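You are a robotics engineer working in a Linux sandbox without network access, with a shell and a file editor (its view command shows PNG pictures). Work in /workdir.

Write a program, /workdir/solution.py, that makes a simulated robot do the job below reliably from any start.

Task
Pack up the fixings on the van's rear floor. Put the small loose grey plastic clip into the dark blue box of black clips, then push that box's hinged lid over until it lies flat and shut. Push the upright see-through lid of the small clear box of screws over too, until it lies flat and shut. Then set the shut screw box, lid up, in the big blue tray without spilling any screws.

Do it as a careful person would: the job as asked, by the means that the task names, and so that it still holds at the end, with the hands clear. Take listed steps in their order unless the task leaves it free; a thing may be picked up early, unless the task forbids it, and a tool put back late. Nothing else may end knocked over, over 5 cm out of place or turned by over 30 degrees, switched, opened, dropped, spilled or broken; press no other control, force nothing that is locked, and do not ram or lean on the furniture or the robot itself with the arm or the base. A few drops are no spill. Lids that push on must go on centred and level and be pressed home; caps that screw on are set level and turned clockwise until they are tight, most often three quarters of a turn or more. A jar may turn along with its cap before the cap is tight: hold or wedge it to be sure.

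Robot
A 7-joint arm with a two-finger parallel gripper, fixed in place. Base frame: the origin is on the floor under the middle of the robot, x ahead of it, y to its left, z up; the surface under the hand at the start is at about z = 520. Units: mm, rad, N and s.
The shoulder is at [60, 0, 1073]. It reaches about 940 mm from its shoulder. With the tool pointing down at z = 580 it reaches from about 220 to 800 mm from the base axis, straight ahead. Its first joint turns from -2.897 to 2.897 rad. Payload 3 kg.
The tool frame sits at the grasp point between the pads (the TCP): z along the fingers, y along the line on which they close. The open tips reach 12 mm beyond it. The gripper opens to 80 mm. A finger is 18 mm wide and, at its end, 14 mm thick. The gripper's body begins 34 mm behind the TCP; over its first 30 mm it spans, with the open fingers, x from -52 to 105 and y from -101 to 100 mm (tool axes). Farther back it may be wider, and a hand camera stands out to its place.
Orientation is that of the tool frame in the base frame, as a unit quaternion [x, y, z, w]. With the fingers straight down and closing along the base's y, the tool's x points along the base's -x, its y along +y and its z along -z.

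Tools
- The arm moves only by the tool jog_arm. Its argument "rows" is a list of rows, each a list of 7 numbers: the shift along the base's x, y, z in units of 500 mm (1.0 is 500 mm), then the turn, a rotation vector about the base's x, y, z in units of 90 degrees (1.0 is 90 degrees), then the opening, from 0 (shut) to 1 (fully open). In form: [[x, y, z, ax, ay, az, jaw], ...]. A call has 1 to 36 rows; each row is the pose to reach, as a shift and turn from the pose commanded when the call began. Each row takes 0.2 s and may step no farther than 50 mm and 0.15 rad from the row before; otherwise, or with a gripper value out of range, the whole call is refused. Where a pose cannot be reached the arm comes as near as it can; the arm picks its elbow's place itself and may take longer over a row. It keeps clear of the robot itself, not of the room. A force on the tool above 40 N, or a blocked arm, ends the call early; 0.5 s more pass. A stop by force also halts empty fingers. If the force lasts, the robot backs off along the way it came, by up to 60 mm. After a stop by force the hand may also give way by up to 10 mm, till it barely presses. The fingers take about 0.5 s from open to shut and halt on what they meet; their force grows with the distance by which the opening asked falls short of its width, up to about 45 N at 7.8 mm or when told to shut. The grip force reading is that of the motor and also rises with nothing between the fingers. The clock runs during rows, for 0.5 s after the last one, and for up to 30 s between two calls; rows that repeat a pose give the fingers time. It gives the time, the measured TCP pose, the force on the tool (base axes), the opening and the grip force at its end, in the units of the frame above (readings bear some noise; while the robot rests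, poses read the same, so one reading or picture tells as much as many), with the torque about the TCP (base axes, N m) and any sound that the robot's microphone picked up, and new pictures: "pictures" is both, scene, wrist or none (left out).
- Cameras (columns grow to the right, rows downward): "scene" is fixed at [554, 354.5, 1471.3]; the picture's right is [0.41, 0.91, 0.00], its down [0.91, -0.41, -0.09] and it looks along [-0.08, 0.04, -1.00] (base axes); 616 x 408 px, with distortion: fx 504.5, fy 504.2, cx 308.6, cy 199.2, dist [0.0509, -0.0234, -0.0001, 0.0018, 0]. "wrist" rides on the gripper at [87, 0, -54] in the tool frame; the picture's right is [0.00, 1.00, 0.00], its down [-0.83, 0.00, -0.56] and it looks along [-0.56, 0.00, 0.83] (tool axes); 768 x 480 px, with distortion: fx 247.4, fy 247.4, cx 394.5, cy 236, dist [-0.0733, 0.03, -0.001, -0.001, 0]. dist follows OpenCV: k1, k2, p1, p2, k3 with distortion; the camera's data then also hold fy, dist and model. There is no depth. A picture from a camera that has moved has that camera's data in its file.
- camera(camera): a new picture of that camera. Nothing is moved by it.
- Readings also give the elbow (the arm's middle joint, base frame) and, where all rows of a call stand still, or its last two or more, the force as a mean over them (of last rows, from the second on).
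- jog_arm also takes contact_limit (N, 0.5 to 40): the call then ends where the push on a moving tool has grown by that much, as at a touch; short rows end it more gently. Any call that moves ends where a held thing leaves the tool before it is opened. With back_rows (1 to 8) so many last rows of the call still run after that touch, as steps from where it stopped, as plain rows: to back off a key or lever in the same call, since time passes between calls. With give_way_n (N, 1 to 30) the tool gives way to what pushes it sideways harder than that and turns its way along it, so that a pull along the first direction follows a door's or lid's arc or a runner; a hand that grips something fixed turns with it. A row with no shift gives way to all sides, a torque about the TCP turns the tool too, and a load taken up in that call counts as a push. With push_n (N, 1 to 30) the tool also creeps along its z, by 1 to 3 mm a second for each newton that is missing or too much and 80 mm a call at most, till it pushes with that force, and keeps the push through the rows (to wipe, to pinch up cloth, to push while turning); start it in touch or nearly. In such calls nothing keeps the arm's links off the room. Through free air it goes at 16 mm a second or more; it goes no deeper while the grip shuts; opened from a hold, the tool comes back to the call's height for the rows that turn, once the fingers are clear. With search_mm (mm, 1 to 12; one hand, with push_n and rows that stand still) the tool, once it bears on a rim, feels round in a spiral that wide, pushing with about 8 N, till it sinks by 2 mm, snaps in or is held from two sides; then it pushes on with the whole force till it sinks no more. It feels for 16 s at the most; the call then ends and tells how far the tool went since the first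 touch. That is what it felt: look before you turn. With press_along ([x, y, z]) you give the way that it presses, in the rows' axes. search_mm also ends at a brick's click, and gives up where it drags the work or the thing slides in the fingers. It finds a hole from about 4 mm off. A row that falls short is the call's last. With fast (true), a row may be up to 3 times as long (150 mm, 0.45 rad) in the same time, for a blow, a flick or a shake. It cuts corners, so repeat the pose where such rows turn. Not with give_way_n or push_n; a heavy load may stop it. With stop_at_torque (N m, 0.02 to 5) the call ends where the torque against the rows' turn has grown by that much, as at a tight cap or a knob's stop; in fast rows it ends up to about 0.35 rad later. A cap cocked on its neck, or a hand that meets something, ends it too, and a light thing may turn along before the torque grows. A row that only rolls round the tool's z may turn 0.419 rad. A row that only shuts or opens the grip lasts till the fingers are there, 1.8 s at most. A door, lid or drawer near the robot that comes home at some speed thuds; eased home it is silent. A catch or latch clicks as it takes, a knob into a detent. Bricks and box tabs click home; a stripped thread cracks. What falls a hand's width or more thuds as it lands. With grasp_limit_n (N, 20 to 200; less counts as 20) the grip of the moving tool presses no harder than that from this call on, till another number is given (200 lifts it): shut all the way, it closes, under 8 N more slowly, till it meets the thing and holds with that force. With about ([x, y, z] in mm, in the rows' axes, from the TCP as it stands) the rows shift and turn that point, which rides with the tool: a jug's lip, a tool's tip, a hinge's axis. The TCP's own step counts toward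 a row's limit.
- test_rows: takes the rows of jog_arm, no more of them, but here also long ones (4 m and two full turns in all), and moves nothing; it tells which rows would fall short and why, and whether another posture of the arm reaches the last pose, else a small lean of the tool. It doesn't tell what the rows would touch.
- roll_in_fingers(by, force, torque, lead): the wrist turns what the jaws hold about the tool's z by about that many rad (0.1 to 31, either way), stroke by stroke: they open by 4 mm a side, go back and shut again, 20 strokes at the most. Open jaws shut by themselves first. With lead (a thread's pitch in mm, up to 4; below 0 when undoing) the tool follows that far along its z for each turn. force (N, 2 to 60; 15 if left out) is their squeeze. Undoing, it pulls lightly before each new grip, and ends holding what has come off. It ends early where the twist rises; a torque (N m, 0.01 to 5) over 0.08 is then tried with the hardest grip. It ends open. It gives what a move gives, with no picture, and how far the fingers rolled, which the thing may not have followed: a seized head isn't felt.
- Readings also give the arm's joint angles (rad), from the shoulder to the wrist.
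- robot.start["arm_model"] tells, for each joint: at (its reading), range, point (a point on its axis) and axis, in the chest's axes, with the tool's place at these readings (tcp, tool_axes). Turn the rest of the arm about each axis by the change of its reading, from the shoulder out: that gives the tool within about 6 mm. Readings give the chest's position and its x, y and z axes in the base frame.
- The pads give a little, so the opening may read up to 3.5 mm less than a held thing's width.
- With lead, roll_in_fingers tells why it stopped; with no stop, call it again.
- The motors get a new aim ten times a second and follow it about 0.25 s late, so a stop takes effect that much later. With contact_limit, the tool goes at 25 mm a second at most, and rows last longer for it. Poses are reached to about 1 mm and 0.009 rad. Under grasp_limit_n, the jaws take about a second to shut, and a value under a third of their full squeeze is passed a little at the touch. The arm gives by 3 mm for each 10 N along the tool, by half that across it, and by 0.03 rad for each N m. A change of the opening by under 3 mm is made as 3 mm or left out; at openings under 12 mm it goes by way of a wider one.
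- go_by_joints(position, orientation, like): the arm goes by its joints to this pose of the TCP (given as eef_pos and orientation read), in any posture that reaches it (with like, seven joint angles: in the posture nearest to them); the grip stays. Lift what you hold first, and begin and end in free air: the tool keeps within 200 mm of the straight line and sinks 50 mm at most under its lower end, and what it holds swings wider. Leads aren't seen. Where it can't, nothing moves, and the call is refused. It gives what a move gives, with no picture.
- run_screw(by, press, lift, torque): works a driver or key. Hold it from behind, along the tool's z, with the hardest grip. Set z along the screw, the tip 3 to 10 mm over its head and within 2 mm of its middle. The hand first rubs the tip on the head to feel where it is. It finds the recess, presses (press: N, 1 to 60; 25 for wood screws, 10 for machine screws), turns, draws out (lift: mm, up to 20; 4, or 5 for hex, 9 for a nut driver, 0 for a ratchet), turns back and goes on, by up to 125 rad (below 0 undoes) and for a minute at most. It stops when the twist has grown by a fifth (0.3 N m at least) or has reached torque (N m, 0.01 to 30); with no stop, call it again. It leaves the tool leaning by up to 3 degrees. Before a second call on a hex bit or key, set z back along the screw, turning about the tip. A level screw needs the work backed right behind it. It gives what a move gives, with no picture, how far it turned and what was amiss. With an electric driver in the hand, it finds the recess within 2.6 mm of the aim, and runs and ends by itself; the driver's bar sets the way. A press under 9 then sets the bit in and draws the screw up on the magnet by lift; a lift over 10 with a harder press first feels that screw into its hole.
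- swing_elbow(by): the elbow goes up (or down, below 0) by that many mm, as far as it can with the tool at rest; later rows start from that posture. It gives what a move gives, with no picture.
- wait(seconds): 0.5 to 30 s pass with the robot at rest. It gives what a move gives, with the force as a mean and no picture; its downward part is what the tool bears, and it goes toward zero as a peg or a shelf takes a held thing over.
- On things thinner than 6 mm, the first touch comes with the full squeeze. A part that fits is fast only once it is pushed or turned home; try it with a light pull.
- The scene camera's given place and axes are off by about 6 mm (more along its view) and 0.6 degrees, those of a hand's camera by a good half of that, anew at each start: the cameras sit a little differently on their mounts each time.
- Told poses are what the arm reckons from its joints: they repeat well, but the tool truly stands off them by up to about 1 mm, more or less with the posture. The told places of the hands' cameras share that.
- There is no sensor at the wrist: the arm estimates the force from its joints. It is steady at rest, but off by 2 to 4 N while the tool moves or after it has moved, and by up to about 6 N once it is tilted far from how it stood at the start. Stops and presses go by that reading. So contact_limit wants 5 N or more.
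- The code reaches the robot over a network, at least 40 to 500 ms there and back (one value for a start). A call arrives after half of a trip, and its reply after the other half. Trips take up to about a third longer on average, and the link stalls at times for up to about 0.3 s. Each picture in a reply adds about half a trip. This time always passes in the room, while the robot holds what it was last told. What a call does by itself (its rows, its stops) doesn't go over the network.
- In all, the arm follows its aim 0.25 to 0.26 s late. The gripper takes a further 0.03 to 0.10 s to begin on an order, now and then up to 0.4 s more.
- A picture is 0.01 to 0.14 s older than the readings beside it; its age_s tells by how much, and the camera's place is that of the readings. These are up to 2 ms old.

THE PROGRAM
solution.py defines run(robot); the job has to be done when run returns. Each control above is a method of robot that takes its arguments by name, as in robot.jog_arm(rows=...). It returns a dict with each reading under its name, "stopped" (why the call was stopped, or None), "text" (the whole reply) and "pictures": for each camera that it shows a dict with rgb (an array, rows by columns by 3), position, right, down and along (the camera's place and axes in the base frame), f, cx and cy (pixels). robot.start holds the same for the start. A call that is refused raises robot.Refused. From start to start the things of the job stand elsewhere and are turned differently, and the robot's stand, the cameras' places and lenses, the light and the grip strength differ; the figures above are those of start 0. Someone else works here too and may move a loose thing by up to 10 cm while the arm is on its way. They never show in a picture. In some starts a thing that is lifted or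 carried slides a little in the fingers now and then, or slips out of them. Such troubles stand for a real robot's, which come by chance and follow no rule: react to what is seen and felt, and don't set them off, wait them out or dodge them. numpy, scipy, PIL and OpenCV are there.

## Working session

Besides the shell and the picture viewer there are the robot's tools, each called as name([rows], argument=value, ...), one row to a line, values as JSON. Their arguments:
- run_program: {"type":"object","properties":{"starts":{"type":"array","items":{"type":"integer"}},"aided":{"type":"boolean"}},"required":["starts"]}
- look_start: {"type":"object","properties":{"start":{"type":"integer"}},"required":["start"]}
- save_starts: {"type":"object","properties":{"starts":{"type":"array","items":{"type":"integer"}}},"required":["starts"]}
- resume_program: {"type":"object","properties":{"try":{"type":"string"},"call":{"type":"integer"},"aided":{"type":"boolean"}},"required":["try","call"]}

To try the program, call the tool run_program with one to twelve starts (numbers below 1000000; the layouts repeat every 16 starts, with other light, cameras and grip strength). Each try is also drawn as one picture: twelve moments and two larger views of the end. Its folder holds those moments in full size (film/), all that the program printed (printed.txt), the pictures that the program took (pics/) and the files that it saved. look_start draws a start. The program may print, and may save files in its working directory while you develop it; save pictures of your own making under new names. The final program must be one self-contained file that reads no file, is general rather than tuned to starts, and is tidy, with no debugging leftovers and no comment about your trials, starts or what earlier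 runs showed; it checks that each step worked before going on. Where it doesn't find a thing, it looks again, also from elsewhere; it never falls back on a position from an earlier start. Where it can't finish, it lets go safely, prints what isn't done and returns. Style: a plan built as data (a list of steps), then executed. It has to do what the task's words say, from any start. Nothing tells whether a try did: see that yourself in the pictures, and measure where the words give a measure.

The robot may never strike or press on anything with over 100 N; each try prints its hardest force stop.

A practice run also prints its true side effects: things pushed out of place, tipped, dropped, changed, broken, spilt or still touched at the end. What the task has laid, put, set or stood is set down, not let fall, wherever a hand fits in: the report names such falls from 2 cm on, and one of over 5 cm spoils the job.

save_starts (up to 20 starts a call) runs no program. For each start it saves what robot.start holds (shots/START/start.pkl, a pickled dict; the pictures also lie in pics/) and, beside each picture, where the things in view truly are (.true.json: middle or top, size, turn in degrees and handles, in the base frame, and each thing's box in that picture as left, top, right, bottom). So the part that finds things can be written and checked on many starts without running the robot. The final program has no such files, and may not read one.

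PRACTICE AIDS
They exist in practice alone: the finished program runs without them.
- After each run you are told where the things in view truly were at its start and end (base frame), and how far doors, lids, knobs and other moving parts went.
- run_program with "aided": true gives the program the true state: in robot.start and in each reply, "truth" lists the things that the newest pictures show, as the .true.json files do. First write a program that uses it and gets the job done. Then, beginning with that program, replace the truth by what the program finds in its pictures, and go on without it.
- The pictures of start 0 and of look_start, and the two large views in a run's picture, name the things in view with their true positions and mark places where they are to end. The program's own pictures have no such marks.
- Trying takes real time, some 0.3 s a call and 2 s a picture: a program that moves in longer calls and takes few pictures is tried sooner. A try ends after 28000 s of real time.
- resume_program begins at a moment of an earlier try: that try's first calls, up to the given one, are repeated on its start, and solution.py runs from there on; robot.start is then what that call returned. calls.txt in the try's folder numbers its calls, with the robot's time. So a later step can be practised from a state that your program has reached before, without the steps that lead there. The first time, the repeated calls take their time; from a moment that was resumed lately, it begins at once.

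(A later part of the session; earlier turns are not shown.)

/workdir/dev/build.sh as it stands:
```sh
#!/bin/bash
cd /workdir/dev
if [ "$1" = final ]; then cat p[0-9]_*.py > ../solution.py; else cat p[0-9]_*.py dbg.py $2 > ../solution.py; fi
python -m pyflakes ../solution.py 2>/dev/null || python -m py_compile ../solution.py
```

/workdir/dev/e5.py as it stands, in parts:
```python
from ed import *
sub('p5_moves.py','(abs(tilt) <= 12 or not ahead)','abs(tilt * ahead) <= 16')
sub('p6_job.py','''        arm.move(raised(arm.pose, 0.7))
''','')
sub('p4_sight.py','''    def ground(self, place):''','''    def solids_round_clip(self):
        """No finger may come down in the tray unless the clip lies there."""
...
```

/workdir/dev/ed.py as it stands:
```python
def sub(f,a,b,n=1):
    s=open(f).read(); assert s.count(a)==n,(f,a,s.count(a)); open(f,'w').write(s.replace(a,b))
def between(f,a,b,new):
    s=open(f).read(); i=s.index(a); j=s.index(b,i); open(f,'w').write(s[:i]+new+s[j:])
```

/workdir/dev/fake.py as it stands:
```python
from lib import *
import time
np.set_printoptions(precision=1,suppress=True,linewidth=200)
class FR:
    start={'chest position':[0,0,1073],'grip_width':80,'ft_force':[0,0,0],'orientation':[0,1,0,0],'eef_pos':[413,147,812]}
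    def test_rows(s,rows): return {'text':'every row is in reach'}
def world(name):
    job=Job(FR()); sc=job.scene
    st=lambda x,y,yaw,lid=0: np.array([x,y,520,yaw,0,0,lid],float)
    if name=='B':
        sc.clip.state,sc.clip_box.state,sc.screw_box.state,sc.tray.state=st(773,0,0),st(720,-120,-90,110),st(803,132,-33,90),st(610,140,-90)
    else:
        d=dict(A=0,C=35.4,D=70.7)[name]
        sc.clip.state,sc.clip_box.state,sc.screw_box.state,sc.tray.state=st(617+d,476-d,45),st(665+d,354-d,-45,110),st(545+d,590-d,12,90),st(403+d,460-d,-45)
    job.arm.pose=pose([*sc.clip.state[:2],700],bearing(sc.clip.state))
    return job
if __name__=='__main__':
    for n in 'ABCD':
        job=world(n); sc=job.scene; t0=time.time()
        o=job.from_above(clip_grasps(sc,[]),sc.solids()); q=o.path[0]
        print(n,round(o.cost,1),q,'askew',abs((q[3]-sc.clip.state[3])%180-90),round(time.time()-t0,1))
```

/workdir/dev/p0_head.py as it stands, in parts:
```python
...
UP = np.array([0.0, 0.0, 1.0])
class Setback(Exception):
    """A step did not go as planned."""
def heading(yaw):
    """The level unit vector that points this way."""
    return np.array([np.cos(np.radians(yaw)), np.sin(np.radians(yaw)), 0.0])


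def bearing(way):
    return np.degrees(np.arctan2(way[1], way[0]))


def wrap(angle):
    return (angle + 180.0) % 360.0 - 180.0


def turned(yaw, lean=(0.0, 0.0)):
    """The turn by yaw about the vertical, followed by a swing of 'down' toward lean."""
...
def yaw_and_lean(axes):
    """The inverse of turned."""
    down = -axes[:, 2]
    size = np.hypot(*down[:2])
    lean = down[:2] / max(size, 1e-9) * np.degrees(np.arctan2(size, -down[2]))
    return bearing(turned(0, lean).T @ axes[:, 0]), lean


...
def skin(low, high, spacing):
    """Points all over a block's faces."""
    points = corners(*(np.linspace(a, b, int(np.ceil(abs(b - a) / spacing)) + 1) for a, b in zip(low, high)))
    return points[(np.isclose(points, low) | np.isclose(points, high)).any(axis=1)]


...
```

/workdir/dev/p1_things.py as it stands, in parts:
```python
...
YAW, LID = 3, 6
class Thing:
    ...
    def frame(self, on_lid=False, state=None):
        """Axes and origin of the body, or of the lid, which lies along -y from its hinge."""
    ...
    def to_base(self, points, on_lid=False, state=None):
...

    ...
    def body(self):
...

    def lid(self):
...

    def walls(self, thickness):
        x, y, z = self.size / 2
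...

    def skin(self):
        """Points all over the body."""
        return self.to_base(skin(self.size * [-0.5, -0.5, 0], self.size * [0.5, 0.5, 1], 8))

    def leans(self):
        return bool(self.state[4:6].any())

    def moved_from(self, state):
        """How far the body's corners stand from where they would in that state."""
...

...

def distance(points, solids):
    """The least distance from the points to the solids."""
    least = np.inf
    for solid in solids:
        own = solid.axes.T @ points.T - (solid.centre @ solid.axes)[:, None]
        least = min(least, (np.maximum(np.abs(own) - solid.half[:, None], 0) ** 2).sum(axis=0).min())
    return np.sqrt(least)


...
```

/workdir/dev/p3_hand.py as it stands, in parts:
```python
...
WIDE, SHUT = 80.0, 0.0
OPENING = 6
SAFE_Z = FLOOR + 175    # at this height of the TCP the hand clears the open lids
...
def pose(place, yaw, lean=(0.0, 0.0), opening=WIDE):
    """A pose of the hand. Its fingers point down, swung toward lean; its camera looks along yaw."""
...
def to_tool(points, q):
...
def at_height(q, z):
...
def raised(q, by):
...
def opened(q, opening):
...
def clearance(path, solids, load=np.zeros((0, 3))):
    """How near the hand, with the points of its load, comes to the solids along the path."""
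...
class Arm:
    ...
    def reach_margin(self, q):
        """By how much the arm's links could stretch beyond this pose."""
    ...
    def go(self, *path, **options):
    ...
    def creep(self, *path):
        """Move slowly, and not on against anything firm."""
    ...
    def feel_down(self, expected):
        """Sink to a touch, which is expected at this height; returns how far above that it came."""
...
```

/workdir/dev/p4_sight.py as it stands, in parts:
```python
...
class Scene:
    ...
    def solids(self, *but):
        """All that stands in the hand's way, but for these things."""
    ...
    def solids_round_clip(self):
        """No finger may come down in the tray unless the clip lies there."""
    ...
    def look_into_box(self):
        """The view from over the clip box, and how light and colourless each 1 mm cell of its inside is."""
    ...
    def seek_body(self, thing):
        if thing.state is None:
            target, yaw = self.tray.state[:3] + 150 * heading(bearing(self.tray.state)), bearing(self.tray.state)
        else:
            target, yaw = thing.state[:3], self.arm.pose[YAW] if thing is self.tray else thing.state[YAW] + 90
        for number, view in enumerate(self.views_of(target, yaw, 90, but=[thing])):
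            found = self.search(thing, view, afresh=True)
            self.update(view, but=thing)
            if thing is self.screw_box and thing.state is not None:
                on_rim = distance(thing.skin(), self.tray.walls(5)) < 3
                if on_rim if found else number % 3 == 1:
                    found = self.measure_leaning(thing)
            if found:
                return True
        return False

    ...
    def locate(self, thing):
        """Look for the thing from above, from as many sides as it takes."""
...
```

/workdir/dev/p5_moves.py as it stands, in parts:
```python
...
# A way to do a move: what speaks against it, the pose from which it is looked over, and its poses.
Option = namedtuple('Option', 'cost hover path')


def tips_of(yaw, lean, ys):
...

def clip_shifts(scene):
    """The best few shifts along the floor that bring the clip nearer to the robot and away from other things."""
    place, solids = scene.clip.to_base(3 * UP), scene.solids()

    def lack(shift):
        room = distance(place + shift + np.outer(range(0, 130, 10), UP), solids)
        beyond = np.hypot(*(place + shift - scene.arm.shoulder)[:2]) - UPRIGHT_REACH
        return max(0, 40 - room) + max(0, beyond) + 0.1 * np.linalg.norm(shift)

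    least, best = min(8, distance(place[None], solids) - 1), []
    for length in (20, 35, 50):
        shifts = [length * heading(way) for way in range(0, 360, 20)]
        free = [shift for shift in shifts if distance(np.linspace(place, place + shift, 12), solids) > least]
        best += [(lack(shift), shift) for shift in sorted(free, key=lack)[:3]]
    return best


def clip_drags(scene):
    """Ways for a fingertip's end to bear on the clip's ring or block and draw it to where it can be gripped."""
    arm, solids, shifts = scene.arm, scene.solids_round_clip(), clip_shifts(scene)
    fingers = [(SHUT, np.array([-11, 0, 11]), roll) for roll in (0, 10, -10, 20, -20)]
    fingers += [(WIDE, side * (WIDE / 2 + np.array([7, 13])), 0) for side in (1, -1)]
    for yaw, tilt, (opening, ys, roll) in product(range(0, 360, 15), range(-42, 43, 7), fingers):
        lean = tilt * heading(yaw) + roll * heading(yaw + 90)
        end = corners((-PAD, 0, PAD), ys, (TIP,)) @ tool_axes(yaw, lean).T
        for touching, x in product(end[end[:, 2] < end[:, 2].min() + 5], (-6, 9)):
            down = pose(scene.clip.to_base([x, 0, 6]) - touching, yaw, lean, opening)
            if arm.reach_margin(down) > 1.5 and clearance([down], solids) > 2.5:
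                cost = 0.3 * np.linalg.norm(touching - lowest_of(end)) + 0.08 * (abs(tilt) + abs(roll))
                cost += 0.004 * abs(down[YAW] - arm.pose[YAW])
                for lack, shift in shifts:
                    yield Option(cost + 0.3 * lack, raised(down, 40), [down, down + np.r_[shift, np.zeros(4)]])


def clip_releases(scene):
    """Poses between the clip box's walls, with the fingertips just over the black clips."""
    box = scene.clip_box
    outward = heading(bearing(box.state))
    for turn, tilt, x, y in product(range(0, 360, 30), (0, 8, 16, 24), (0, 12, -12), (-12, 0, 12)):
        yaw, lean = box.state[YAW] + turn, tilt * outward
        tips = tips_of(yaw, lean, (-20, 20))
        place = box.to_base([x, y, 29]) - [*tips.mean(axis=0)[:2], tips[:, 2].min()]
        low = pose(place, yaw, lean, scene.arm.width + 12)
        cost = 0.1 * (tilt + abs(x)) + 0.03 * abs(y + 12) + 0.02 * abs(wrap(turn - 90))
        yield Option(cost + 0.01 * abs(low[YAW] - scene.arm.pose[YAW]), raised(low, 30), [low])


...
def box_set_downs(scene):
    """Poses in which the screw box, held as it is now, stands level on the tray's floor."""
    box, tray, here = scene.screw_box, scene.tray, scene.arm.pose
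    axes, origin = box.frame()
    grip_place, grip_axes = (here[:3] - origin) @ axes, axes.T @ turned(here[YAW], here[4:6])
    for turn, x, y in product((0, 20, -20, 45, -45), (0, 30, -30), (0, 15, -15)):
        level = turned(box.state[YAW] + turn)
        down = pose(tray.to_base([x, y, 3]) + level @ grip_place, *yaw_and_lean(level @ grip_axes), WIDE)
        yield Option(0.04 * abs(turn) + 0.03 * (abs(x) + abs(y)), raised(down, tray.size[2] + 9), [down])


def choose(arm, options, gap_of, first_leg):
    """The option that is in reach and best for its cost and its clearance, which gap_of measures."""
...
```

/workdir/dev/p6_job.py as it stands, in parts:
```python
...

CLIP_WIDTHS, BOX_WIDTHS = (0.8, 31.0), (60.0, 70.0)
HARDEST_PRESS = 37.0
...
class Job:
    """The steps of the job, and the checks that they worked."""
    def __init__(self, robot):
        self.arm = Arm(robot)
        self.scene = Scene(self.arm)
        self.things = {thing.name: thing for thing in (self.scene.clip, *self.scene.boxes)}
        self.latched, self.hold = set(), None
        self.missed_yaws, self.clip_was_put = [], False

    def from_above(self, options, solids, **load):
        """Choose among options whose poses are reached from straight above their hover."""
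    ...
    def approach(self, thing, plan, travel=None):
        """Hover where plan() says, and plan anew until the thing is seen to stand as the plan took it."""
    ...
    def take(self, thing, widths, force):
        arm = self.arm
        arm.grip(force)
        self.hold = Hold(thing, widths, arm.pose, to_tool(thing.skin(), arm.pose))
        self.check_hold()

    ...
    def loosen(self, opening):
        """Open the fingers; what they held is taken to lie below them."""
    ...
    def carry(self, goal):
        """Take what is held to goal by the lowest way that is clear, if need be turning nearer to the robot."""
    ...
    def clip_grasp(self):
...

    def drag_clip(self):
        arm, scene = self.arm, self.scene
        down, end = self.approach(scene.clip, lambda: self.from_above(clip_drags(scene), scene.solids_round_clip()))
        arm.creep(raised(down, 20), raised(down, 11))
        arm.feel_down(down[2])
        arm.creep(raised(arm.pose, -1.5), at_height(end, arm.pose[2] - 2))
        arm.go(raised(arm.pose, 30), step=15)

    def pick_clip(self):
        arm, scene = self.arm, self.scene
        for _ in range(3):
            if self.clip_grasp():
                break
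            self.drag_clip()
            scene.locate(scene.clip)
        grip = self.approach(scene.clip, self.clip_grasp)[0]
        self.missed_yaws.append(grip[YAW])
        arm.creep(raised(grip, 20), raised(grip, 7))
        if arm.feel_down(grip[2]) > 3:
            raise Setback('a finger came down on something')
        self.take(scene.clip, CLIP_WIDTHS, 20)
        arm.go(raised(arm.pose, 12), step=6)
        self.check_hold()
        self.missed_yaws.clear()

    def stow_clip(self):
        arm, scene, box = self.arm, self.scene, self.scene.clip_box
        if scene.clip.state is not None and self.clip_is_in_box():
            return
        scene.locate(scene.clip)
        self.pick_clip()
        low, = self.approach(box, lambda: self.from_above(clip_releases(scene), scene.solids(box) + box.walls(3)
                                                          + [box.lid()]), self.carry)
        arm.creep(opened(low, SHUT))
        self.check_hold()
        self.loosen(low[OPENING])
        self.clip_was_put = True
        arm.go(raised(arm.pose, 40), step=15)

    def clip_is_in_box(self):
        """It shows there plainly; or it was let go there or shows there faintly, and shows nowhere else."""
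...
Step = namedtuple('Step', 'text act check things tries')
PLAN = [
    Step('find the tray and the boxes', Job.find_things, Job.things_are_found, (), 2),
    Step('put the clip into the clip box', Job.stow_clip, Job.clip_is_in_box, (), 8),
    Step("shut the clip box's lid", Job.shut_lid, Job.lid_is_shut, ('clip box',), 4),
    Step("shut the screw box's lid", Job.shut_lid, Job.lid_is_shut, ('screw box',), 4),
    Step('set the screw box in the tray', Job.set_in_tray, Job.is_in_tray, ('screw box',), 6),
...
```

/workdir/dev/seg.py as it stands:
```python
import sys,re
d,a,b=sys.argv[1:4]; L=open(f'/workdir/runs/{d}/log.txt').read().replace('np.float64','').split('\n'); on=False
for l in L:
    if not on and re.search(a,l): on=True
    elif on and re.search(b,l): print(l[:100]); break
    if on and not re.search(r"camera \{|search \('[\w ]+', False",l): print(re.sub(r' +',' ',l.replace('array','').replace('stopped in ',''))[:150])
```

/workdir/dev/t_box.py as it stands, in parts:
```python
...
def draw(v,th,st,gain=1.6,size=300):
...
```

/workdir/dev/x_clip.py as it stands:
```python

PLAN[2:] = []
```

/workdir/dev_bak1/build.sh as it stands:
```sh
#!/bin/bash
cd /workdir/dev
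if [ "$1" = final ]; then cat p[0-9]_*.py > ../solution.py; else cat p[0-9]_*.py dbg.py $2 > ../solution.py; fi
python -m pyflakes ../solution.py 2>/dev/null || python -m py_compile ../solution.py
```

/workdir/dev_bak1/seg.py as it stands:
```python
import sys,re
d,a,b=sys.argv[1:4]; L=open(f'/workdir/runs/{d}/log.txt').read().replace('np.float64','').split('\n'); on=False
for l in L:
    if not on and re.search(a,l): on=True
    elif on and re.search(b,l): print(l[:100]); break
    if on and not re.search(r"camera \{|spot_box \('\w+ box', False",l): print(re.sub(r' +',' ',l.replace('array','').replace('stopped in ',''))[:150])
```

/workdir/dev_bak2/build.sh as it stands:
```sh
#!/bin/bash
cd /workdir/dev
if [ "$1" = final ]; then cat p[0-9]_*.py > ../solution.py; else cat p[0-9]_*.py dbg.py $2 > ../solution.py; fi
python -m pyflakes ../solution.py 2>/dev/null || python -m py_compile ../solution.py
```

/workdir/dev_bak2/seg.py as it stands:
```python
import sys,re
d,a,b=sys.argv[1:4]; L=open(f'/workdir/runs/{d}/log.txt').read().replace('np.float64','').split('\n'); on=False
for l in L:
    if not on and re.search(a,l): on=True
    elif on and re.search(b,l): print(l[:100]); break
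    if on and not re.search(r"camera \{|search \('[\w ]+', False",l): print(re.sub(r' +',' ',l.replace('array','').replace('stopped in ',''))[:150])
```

```bash
cd /workdir; rm -rf dev_bak3; cp -r dev dev_bak3; cd dev; cat ed.py; cat > e6.py <<'EOF'
from ed import *
sub('p5_moves.py', '''def clip_shifts(scene):
    """The best few shifts along the floor that bring the clip nearer to the robot and away from other things."""
''', '''def clip_shifts(scene, lengths):
    """The best few shifts along the floor that bring the clip nearer to the robot and away from other things."""
''')
sub('p5_moves.py', "    for length in (20, 35, 50):\n", "    for length in lengths:\n")
sub('p5_moves.py', "scene.solids_round_clip(), clip_shifts(scene)\n", "scene.solids_round_clip(), clip_shifts(scene, (20, 35, 50))\n")
sub('p5_moves.py', '''def clip_releases(scene):''', '''def moved_with(grip, box, axes, origin):
    """The pose of a hand that has this grip on the box, once the box has these axes and this origin."""
    axes_now, origin_now = box.frame()
    turn = axes @ axes_now.T
    return pose(origin + turn @ (grip[:3] - origin_now), *yaw_and_lean(turn @ turned(grip[YAW], grip[4:6])),
                grip[OPENING])


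def wall_grips(box):
    """Grips near the front end of either side wall of the clip box, each with its cost."""
    back = box.state[YAW] + 90
    for side, flip, tilt in product((-1, 1), (0, 180), range(0, 36, 7)):
        yield 0.05 * tilt, pose(box.to_base([side * 48.5, -25, 41]), back + flip, tilt * heading(back), 16)


def clip_rakes(scene):
    """Ways to hold the clip box by a wall, tip it, and draw the clip in under its far bottom edge."""
    box, shifts = scene.clip_box, clip_shifts(scene, (50, 75, 100))
    for (cost, grip), turn, x, past in product(wall_grips(box), range(-45, 46, 15), (0, 18, -18, 33, -33), (28, 20, 12)):
        back = heading(box.state[YAW] + turn + 90)
        axes = turned(box.state[YAW] + turn, -RAKE_TILT * back)
        down = moved_with(grip, box, axes, scene.clip.to_base(1.5 * UP) + past * back - axes @ [x, 43.5, 0])
        for lack, shift in shifts:
            askew = abs(wrap(bearing(shift) - bearing(-back)))
            if askew < 35:
                yield Option(cost + 0.3 * lack + 0.05 * (askew + abs(x) + abs(turn)) - 0.4 * past, raised(grip, 35),
                             [grip, down, down + np.r_[shift, np.zeros(4)]])


def clip_releases(scene):''')
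sub('p5_moves.py', '''Option = namedtuple('Option', 'cost hover path')
''', '''Option = namedtuple('Option', 'cost hover path')
RAKE_TILT = 18
''')
between('p5_moves.py', '''    box, tray, here = scene.screw_box''', '''        yield Option(0.04 * abs(turn)''', '''    box, tray = scene.screw_box, scene.tray
    for turn, x, y in product((0, 20, -20, 45, -45), (0, 30, -30), (0, 15, -15)):
        down = moved_with(opened(scene.arm.pose, WIDE), box, turned(box.state[YAW] + turn), tray.to_base([x, y, 3]))
''')
sub('p6_job.py', '''    def pick_clip(self):''', '''    def clip_rake(self):
        scene, box = self.scene, self.scene.clip_box

        def gap_of(option):
            grip, *draw = option.path
            in_way = scene.solids(box) + [box.lid(), *box.walls(3)[2:]]
            gap = clearance([at_height(option.hover, SAFE_Z), grip], in_way)
            return min(gap, clearance([raised(draw[0], 20), *draw], scene.solids(box), to_tool(box.skin(), grip)))

        return choose(self.arm, clip_rakes(scene), gap_of, self.arm.route)

    def rake_clip(self):
        arm, box = self.arm, self.scene.clip_box
        grip, down, end = self.approach(box, self.clip_rake)
        arm.creep(grip)
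        self.take(box, WALL_WIDTHS, 45)
        arm.go(opened(raised(arm.pose, 22), SHUT), step=6)
        self.carry(raised(down, 20))
        arm.creep(opened(down, SHUT), opened(end, SHUT))
        self.carry(raised(grip, 20))
        arm.feel_down(grip[2])
        self.loosen(grip[OPENING])
        arm.go(raised(arm.pose, 35), step=12)

    def pick_clip(self):''')
sub('p6_job.py', "CLIP_WIDTHS, BOX_WIDTHS = (0.8, 31.0), (60.0, 70.0)", "CLIP_WIDTHS, BOX_WIDTHS, WALL_WIDTHS = (0.8, 31.0), (60.0, 70.0), (-1.0, 6.0)")
EOF
python e6.py; sed -n '/^def box_set_downs/,/^def choose/p' p5_moves.py; cat lib.py
cat > t_rake.py <<'EOF'
from fake import *
for n,p in (('C',(741,449)),('D',(717,496)),('B',(849,-58)),('B',(835,-22)),('D',(688+77,405+63)),('B',(873,0))):
    job=world(n); sc=job.scene; sc.clip.state[:2]=p; t=time.time()
    o=job.clip_rake()
    print(n,p,round(np.hypot(p[0]-60,p[1])),None if o is None else (round(o.cost,1),*o.path,[round(job.arm.reach_margin(q),1) for q in o.path]),round(time.time()-t,1))
EOF
python t_rake.py
```

```text
def sub(f,a,b,n=1):
    s=open(f).read(); assert s.count(a)==n,(f,a,s.count(a)); open(f,'w').write(s.replace(a,b))
def between(f,a,b,new):
    s=open(f).read(); i=s.index(a); j=s.index(b,i); open(f,'w').write(s[:i]+new+s[j:])
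def box_set_downs(scene):
    """Poses in which the screw box, held as it is now, stands level on the tray's floor."""
    box, tray = scene.screw_box, scene.tray
    for turn, x, y in product((0, 20, -20, 45, -45), (0, 30, -30), (0, 15, -15)):
        down = moved_with(opened(scene.arm.pose, WIDE), box, turned(box.state[YAW] + turn), tray.to_base([x, y, 3]))
        yield Option(0.04 * abs(turn) + 0.03 * (abs(x) + abs(y)), raised(down, tray.size[2] + 9), [down])


def choose(arm, options, gap_of, first_leg):
import re
src=''.join(open('/workdir/dev/'+f).read() for f in sorted(__import__('os').listdir('/workdir/dev')) if re.match(r'p\d_.*\.py',f))
exec(compile(src,'solution','exec'))Traceback (most recent call last):
  File "/workdir/dev/t_rake.py", line 4, in <module>
    o=job.clip_rake()
  File "solution", line 1165, in clip_rake
  File "solution", line 1043, in choose
  File "solution", line 968, in clip_rakes
  File "solution", line 42, in turned
TypeError: return arrays must be of ArrayType
```

```bash
cd /workdir/dev; python - <<'EOF'
from ed import *
sub('p5_moves.py', "-RAKE_TILT * back)", "-RAKE_TILT * back[:2])")
EOF
python t_rake.py
```

```text
C (741, 449) 816 (np.float64(6.1), array([648.4, 335.2, 561. ,  45. ,  19.8,  19.8,  16. ]), array([690.8, 441.9, 581.7,  45. ,   7.1,   7.1,  16. ]), array([614.2, 377.7, 581.7,  45. ,   7.1,   7.1,  16. ]), [np.float64(79.7), np.float64(4.0), np.float64(90.1)]) 5.0
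D (717, 496) 823 None 5.4
B (849, -58) 791 (np.float64(-5.2), array([ 695. , -168.5,  561. ,    0. ,   21. ,    0. ,   16. ]), array([803.6, -87.8, 581.7, -30. ,   2.6,  -1.5,  16. ]), array([733.1, -62.1, 581.7, -30. ,   2.6,  -1.5,  16. ]), [np.float64(94.9), np.float64(7.3), np.float64(72.2)]) 4.9
B (835, -22) 775 (np.float64(-7.0), array([695. , -71.5, 561. ,   0. ,  21. ,   0. ,  16. ]), array([810.5,  26.5, 581.7,   0. ,   3. ,  -0. ,  16. ]), array([760.5,  26.5, 581.7,   0. ,   3. ,   0. ,  16. ]), [np.float64(106.9), np.float64(5.9), np.float64(50.8)]) 8.1
D (765, 468) 846 (np.float64(24.8), array([683.7, 299.9, 561. ,  45. ,  19.8,  19.8,  16. ]), array([683.5, 435.5, 581.7,  90. ,   0. ,  10. ,  16. ]), array([658.5, 392.2, 581.7,  90. ,   0. ,  10. ,  16. ]), [np.float64(69.8), np.float64(2.8), np.float64(42.5)]) 2.5
B (873, 0) 813 (np.float64(-3.5), array([695. , -71.5, 561. ,   0. ,  28. ,   0. ,  16. ]), array([827.6,  29.8, 581.7,  30. ,   8.7,   5. ,  16. ]), array([733.6,  -4.4, 581.7,  30. ,   8.7,   5. ,  16. ]), [np.float64(102.3), np.float64(3.5), np.float64(85.4)]) 4.2
```

```bash
cd /workdir/dev; cat > x_rake.py <<'EOF'

def _rake(job):
    job.scene.locate(job.scene.clip)
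    job.rake_clip()
    job.scene.locate(job.scene.clip)
    job.scene.look_into_box()
PLAN[1:] = [Step('rake', _rake, Job.things_are_found, (), 1)]
EOF
./build.sh dbg x_rake.py
```

```text
(no output)
```

resume_program(try="024_start2", call=19, aided=true)

```text
start 2: the program ran to its end; ended at 103 s after 31 calls; force stops 0; side effects: none; picture: runs/025_start2/film.png
truly, at the start (base frame, mm): curtain clip middle [653.0, 441.0, 523.0], turned -45.0 degrees; clip box middle [700.0, 318.0, 543.0], turned -45.0 degrees; clip box lid middle [745.0, 363.0, 612.0], turned to 110.0 degrees (shut 0.0, open 110.0); screw box lid middle [573.0, 589.0, 585.0], turned to 90.0 degrees (shut 0.0, open 150.0); screw box middle [580.0, 555.0, 535.0], turned 12.0 degrees; bonded parts tray top [438.0, 424.0, 523.0], turned -45.0 degrees
truly, at the end (base frame, mm): curtain clip middle [670.0, 424.0, 523.0], turned -46.0 degrees; clip box middle [700.0, 318.0, 543.0], turned -45.0 degrees; clip box lid middle [745.0, 362.0, 612.0], turned to 109.6 degrees (shut 0.0, open 110.0); screw box lid middle [573.0, 589.0, 585.0], turned to 90.0 degrees (shut 0.0, open 150.0); screw box middle [580.0, 555.0, 535.0], turned 12.0 degrees; bonded parts tray top [438.0, 424.0, 523.0], turned -45.0 degrees; trim clip middle [725.0, 339.0, 534.0], turned -48.0 degrees; trim clip middle [742.0, 322.0, 534.0], turned -44.0 degrees; trim clip middle [702.0, 361.0, 534.0], turned -46.0 degrees; trim clip middle [708.0, 334.0, 534.0], turned -48.0 degrees; trim clip middle [694.0, 346.0, 534.0], turned -46.0 degrees; trim clip middle [728.0, 311.0, 534.0], turned -44.0 degrees; trim clip middle [700.0, 318.0, 534.0], turned -47.0 degrees; trim clip middle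 [679.0, 337.0, 534.0], turned -46.0 degrees; trim clip middle [718.0, 297.0, 534.0], turned -44.0 degrees; screw middle [620.0, 544.0, 545.0], turned 10.0 degrees
truly, parts that move: clip box lid turns from 0 (shut) to 110 (open) degrees: 110 at the start, 109.6 to 110 on the way, 109.6 at the end; screw box lid turns from 0 (shut) to 150 (open) degrees: 90 at the start, 90 to 90 on the way, 90 at the end
```

```bash
cd /workdir/dev; python seg.py 025_start2 'Done: find' 'zzz'
```

```text
## Done: find the tray and the boxes
 10 t60 jog6 [666.3 462.9 699.9] F [ 0.6 1.7 -0.8] w 80.1 
 search ('clip box', True, ([701.3, 317.7, 520. , 315.2, 0. , 0. , 110. ])) (0.0s)
 search ('screw box', True, ([580.2, 553.9, 520. , 12.3, 0. , 0. , 90.1])) (0.0s)
 search ('tray', True, ([438.6, 422.7, 520. , 135.3, 0. , 0. , 0. ])) (0.0s)
 spot_clip (True, ([741.5, 447.7, 520. , 42. , 0. , 0. , 0. ])) (0.5s)
 choose clip_rakes ((2.6), ([718.1, 265.8, 561. , 45.2, 19.7, 19.9, 16. ]), (2.7), (3.9)) (2.6s)
 13 t67 jog10 [718.6 265.2 596.8] F [0.4 0.8 2.6] w 16.2 
 spot ('clip box', np.True_, ([701.3, 317.7, 520. , 315.2, 0. , 0. , 110. ])) (0.0s)
 15 t70 jog9 {'contact': 12} [718. 266.1 560.6] F [1.8 2.4 0.6] w 16.2 
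 16 t72 jog4 {'grasp_l': 45} [718. 266. 560.8] F [1.9 2.3 0.5] w 3.0 
 17 t74 jog4 [718.3 265.7 582.9] F [ 1. -0.6 -2.2] w 3.0 
 TRUTH clip box ([701.0, 318.0, 565.0], -45.0, 0)
 19 t77 jog10 [738.6 363. 601.2] F [ 0.5 -0.7 0.7] w 3.0 
 TRUTH clip box ([742.0, 415.0, 576.0], -75.0, 18)
 20 t82 jog22 {'contact': 12} [676.3 339.9 582. ] F [ 2.4 1.9 -2.2] w 3.0 
 TRUTH clip box ([680.0, 392.0, 558.0], -75.0, 18)
 21 t83 jog2 {'contact': 12} [669.9 336.8 582.1] F [3.1 0.9 0.6] w 3.0 
 TRUTH clip box ([673.0, 389.0, 557.0], -75.0, 18)
 23 t86 jog8 [717.5 266.2 580.8] F [1.1 0.8 0.9] w 3.0 
 TRUTH clip box ([700.0, 318.0, 563.0], -45.0, 1)
 24 t92 jog22 {'contact': 5} [717.4 266.2 561.3] F [1.9 0.9 1.9] w 3.0 row 22: TOUCH 
 TRUTH clip box ([700.0, 318.0, 543.0], -45.0, 0)
 25 t94 jog4 [717.6 266.3 561.4] F [2.1 0.9 1.6] w 15.9 
 26 t95 jog3 [717.2 266.3 595.8] F [1.2 0.7 0. ] w 15.9 
 28 t99 jog9 [702.1 432. 700.8] F [ 0.7 0.6 -0.4] w 79.8 
 TRUTH curtain clip ([670.0, 424.0, 523.0], -46.0, 0)
 search ('clip box', True, ([700.8, 316.8, 520. , 315.1, 0. , 0. , 109.7])) (0.0s)
 search ('screw box', True, ([580.1, 553.8, 520. , 12.3, 0. , 0. , 89.9])) (0.0s)
 search ('tray', True, ([438.5, 422.5, 520. , 135.2, 0. , 0. , 0. ])) (0.0s)
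 spot_clip (True, ([670.6, 422.7, 520. , 45. , 0. , 0. , 0. ])) (0.5s)
 30 t102 jog5 [747.3 364.7 693.8] F [ 1. 1.3 -0.3] w 79.8 
 search ('clip box', True, ([700.6, 316.7, 520. , 315.1, 0. , 0. , 109.9])) (0.0s)
 search ('screw box', True, ([580. , 553.6, 520. , 12.3, 0. , 0. , 89.7])) (0.0s)
 search ('tray', True, ([437.2, 423.5, 520. , 135.2, 0. , 0. , 0. ])) (0.0s)
## Done: rake
```

View /workdir/runs/025_start2/film.png

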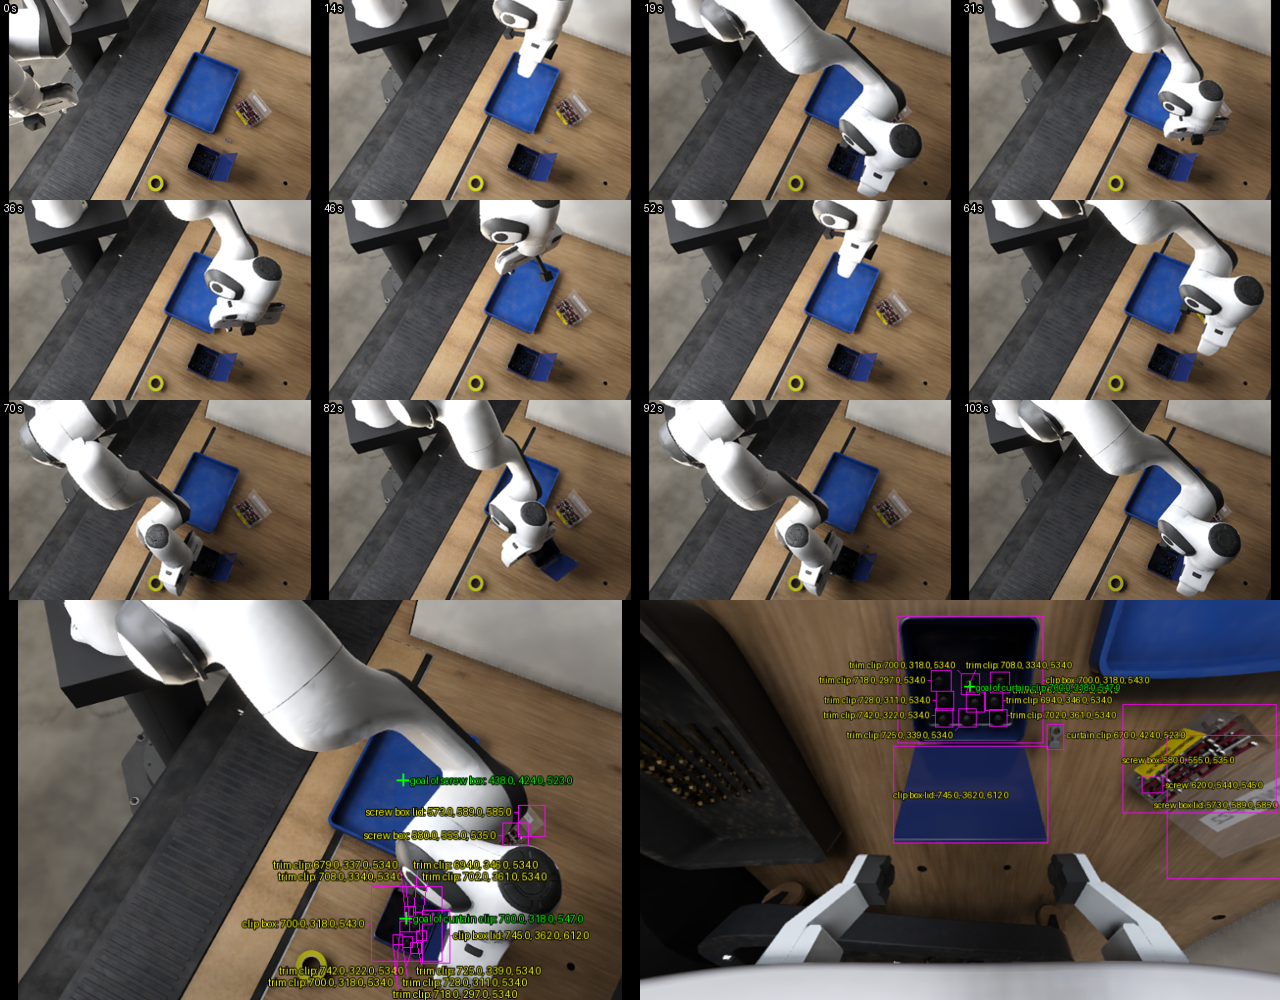

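```bash
cd /workdir/dev; grep -n "skin()" p*.py; cat > e7.py <<'EOF'
from ed import *
between('p1_things.py', '''    def skin(self):''', '''    def leans(self):''', '')
sub('p1_things.py', '''def distance(points, solids):''', '''def solid_skin(solid):
    return skin(-solid.half, solid.half, 8) @ solid.axes.T + solid.centre


def distance(points, solids):''')
sub('p4_sight.py', 'thing.skin()', 'solid_skin(thing.body())')
sub('p5_moves.py', 'RAKE_TILT = 18', 'RAKE_TILT = 12')
between('p5_moves.py', 'def wall_grips(box):', 'def clip_releases', '''def wall_grips(scene):
    """Grips near the front end of a side wall of the clip box, with the fingertips over the black clips."""
    box = scene.clip_box
    back, solids = box.state[YAW] + 90, scene.solids(box) + [box.lid(), *box.walls(3)[2:]]
    for side, flip, tilt in product((-1, 1), (0, 180), (0, 14, 28, 35, 42)):
        grip = pose(box.to_base([side * 48.5, tilt / 7 - 29, 41]), back + flip, tilt * heading(back), 16)
        if scene.arm.reach_margin(grip) > 1.5 and clearance([at_height(grip, SAFE_Z), grip], solids) > 2.5:
            yield Option(0.05 * tilt, raised(grip, 35), [grip])


def clip_rakes(scene):
    """Ways to hold the clip box by a wall, tip it a little, and draw the clip in under its far bottom edge."""
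    box, shifts = scene.clip_box, clip_shifts(scene, (50, 75, 100))
    for hold, turn, x, past in product(wall_grips(scene), range(-45, 46, 15), range(-36, 37, 18), (32, 22, 12)):
        back = heading(box.state[YAW] + turn + 90)
        axes = turned(box.state[YAW] + turn, -RAKE_TILT * back[:2])
        down = moved_with(hold.path[0], box, axes, scene.clip.to_base(1.5 * UP) + past * back - axes @ [x, 43.5, 0])
        for lack, shift in shifts if scene.arm.reach_margin(down) > 1.5 else ():
            askew = abs(wrap(bearing(shift) - bearing(-back)))
            if askew < 35:
                cost = hold.cost + 0.3 * lack + 0.05 * (askew + abs(x) + abs(turn)) - 0.3 * past
                yield Option(cost, hold.hover, [*hold.path, down, down + np.r_[shift, np.zeros(4)]])


''')
sub('p6_job.py', "CLIP_WIDTHS, BOX_WIDTHS, WALL_WIDTHS = (0.8, 31.0), (60.0, 70.0), (-1.0, 6.0)", "CLIP_WIDTHS, BOX_WIDTHS, WALL_WIDTHS = (0.8, 31.0), (60.0, 70.0), (0.8, 10.0)")
sub('p6_job.py', 'to_tool(thing.skin(), arm.pose)', 'to_tool(solid_skin(thing.body()), arm.pose)')
sub('p6_job.py', "        self.missed_yaws, self.clip_was_put = [], False\n", "        self.missed_yaws, self.clip_was_put, self.clip_box_home = [], False, None\n")
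between('p6_job.py', '    def drag_clip(self):', "        grip = self.approach(scene.clip, self.clip_grasp)[0]", '''    def clip_drag(self):
        return self.from_above(clip_drags(self.scene), self.scene.solids_round_clip())

    def clip_rake(self):
        scene, box = self.scene, self.scene.clip_box
        points = np.vstack([solid_skin(box.body()), solid_skin(box.lid())])

        def gap_of(option):
            grip, down, end = option.path
            return clearance([raised(down, 16), down, end], scene.solids(box), to_tool(points, grip))

        return choose(self.arm, clip_rakes(scene), gap_of, self.arm.route)

    def drag_clip(self):
        arm = self.arm
        down, end = self.approach(self.scene.clip, self.clip_drag)
        arm.creep(raised(down, 20), raised(down, 11))
        arm.feel_down(down[2])
        arm.creep(raised(arm.pose, -1.5), at_height(end, arm.pose[2] - 2))
        arm.go(raised(arm.pose, 30), step=15)

    def move_clip_box(self, plan):
        """Take the clip box by a wall, draw it through the plan's further poses, and set it down in its place."""
        arm, box = self.arm, self.scene.clip_box
        grip, *stroke = self.approach(box, plan)
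        if self.clip_box_home is None:
            self.clip_box_home = box.state.copy()
        arm.creep(grip)
        self.take(box, WALL_WIDTHS, 45)
        home = moved_with(arm.pose, box, *box.frame(state=self.clip_box_home))
        arm.go(raised(arm.pose, 16), step=6)
        if stroke:
            self.carry(raised(stroke[0], 16))
            arm.creep(*(opened(q, SHUT) for q in stroke))
            arm.go(raised(arm.pose, 16), step=6)
        self.carry(raised(home, 16))
        arm.feel_down(home[2])
        self.loosen(grip[OPENING])
        box.state = self.clip_box_home.copy()
        arm.go(raised(arm.pose, 35), step=12)

    def restore_clip_box(self):
        """See that the clip box stands in its place again after raking, and note how its inside looks now."""
        scene, box = self.scene, self.scene.clip_box
        for _ in range(3):
            scene.locate(box)
            if box.moved_from(self.clip_box_home) < 20:
                self.clip_box_home, scene.inside_before = None, scene.look_into_box()[1]
                return
            self.move_clip_box(lambda: self.from_above(wall_grips(scene), scene.solids(box)))
        raise Setback('the clip box is not back in its place')

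    def fetch_clip(self):
        """Draw a clip that cannot be gripped to where it can: by a fingertip, or else with the clip box as a rake."""
        for attempt in range(4):
            if self.clip_grasp():
                return
            if self.clip_drag() and (attempt < 2 or not self.clip_rake()):
                self.drag_clip()
            else:
                self.move_clip_box(self.clip_rake)
                self.restore_clip_box()
            self.scene.locate(self.scene.clip)

    def pick_clip(self):
        arm, scene = self.arm, self.scene
''')
sub('p6_job.py', '''        if scene.clip.state is not None and self.clip_is_in_box():
            return
        scene.locate(scene.clip)
''', '''        if self.clip_box_home is not None:
            self.restore_clip_box()
        elif scene.clip.state is not None and self.clip_is_in_box():
            return
        scene.locate(scene.clip)
        self.fetch_clip()
''')
EOF
python e7.py; python t_rake.py; ./build.sh dbg x_clip.py; sed -n 14,26p ../runs/024_start4/calls.txt;  python seg.py 024_start4 'Done: find' 'Setback' | grep -v search
```

```text
p4_sight.py:181:                on_rim = distance(thing.skin(), self.tray.walls(5)) < 3
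p6_job.py:49:        self.hold = Hold(thing, widths, arm.pose, to_tool(thing.skin(), arm.pose))
p6_job.py:106:            return min(gap, clearance([raised(draw[0], 20), *draw], scene.solids(box), to_tool(box.skin(), grip)))
C (741, 449) 816 (np.float64(2.8), array([648.4, 335.2, 561. ,  45. ,  19.8,  19.8,  16. ]), array([701.3, 441.3, 575.8,  60. ,   8. ,  13.9,  16. ]), array([624.7, 377. , 575.8,  60. ,   8. ,  13.9,  16. ]), [np.float64(79.7), np.float64(1.6), np.float64(85.1)]) 0.3
D (717, 496) 823 (np.float64(14.7), array([683.7, 299.9, 561. ,  45. ,  19.8,  19.8,  16. ]), array([672.3, 479.7, 575.8,  60. ,   8. ,  13.9,  16. ]), array([659.3, 405.8, 575.8,  60. ,   8. ,  13.9,  16. ]), [np.float64(69.8), np.float64(3.0), np.float64(48.6)]) 0.4
B (849, -58) 791 (np.float64(-4.2), array([695. , -71.5, 561. ,   0. ,  28. ,   0. ,  16. ]), array([822.5,  -9.5, 575.8,   0. ,  16. ,  -0. ,  16. ]), array([752. ,  16.2, 575.8,   0. ,  16. ,   0. ,  16. ]), [np.float64(102.3), np.float64(18.4), np.float64(76.8)]) 0.2
B (835, -22) 775 (np.float64(-5.8), array([693. , -71.5, 561. ,   0. ,  14. ,   0. ,  16. ]), array([806.6,  26.5, 576.3,   0. ,   2. ,  -0. ,  16. ]), array([756.6,  26.5, 576.3,   0. ,   2. ,   0. ,  16. ]), [np.float64(107.2), np.float64(4.7), np.float64(49.5)]) 0.3
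D (765, 468) 846 (np.float64(23.4), array([683.7, 299.9, 561. ,  45. ,  19.8,  19.8,  16. ]), array([673.6, 478.7, 575.8,  60. ,   8. ,  13.9,  16. ]), array([648.6, 435.4, 575.8,  60. ,   8. ,  13.9,  16. ]), [np.float64(69.8), np.float64(2.7), np.float64(42.0)]) 0.2
B (873, 0) 813 (np.float64(-1.4), array([ 695. , -168.5,  561. ,    0. ,   28. ,    0. ,   16. ]), array([834.9, -40. , 575.8, -15. ,  15.5,  -4.1,  16. ]), array([740.9, -74.2, 575.8, -15. ,  15.5,  -4.1,  16. ]), [np.float64(92.7), np.float64(6.2), np.float64(82.3)]) 0.3
14 24.6 s test_rows
15 29.5 s jog_arm
16 29.7 s camera
17 30.7 s test_rows
18 33.2 s jog_arm
19 33.4 s camera
20 36.5 s jog_arm
21 40.9 s jog_arm
22 41.0 s camera
23 41.5 s test_rows
24 43.8 s jog_arm
25 43.9 s camera
26 48.6 s jog_arm
## Done: find the tray and the boxes
 11 t20 jog6 [701. 428.5 700.8] F [0.8 0. 0.8] w 79.9 
 spot_clip (True, ([688.2, 405.6, 520. , 45. , 0. , 0. , 0. ])) (0.6s)
 choose clip_grasps ((3.6), ([688.2, 405.6, 535.5, 159. , 29.9, -11.5, 51.4]), (3.2), (3.1)) (1.8s)
 choose clip_grasps ((3.6), ([688.2, 405.6, 535.5, 159. , 29.9, -11.5, 51.4]), (3.2), (3.1)) (1.9s)
 15 t30 jog20 [688.3 406. 575.5] F [-1.3 0.6 -1.9] w 51.0 
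 TRUTH curtain clip ([706.0, 460.0, 523.0], -46.0, 0)
 TRUTH curtain clip ([707.0, 465.0, 523.0], -46.0, 0)
 speck []
 spot_clip (False, ([688.2, 405.6, 520. , 45. , 0. , 0. , 0. ])) (0.7s)
 spot ('clip', False, ([688.2, 405.6, 520. , 45. , 0. , 0. , 0. ])) (0.7s)
 TRUTH curtain clip ([717.0, 496.0, 523.0], -48.0, 0)
 18 t33 jog9 [653.4 418.3 699.6] F [1.5 1.1 0.6] w 79.9 
 spot_clip (True, ([716.1, 496.6, 520. , 45. , 0. , 0. , 0. ])) (0.6s)
 choose clip_grasps None (1.5s)
## Setback at "put the clip into the clip box": the hand cannot get at the clip
```

resume_program(try="024_start4", call=19, aided=true)

```text
start 4: the program ran to its end; ended at 155 s after 65 calls; force stops 0; side effects: none; picture: runs/026_start4/film.png
truly, at the start (base frame, mm): curtain clip middle [688.0, 405.0, 523.0], turned -45.0 degrees; clip box middle [735.0, 283.0, 543.0], turned -45.0 degrees; clip box lid middle [780.0, 328.0, 612.0], turned to 110.0 degrees (shut 0.0, open 110.0); screw box lid middle [609.0, 554.0, 585.0], turned to 90.0 degrees (shut 0.0, open 150.0); screw box middle [616.0, 520.0, 535.0], turned 12.0 degrees; bonded parts tray top [474.0, 389.0, 523.0], turned -45.0 degrees; bonded parts tray middle [474.0, 389.0, 535.0], turned -45.0 degrees
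truly, at the end (base frame, mm): curtain clip middle [731.0, 273.0, 531.0], turned 167.0 degrees; clip box middle [738.0, 284.0, 543.0], turned -44.0 degrees; clip box lid middle [782.0, 329.0, 612.0], turned to 109.9 degrees (shut 0.0, open 110.0); screw box lid middle [609.0, 554.0, 585.0], turned to 90.0 degrees (shut 0.0, open 150.0); screw box middle [616.0, 520.0, 535.0], turned 12.0 degrees; bonded parts tray top [474.0, 389.0, 523.0], turned -45.0 degrees; trim clip middle [757.0, 301.0, 534.0], turned -45.0 degrees; trim clip middle [735.0, 322.0, 534.0], turned -44.0 degrees; trim clip middle [775.0, 284.0, 534.0], turned -44.0 degrees; trim clip middle [737.0, 289.0, 534.0], turned -45.0 degrees; trim clip middle [719.0, 304.0, 534.0], turned -45.0 degrees; trim clip middle [758.0, 268.0, 534.0], turned -44.0 degrees; trim clip middle [719.0, 266.0, 534.0], turned -45.0 degrees; trim clip middle [699.0, 285.0, 534.0], turned -45.0 degrees; trim clip middle [741.0, 249.0, 534.0], turned -45.0 degrees; screw middle [656.0, 508.0, 545.0], turned 10.0 degrees
truly, parts that move: clip box lid turns from 0 (shut) to 110 (open) degrees: 110 at the start, 109.9 to 110 on the way, 109.9 at the end; screw box lid turns from 0 (shut) to 150 (open) degrees: 90 at the start, 90 to 90 on the way, 90 at the end
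```

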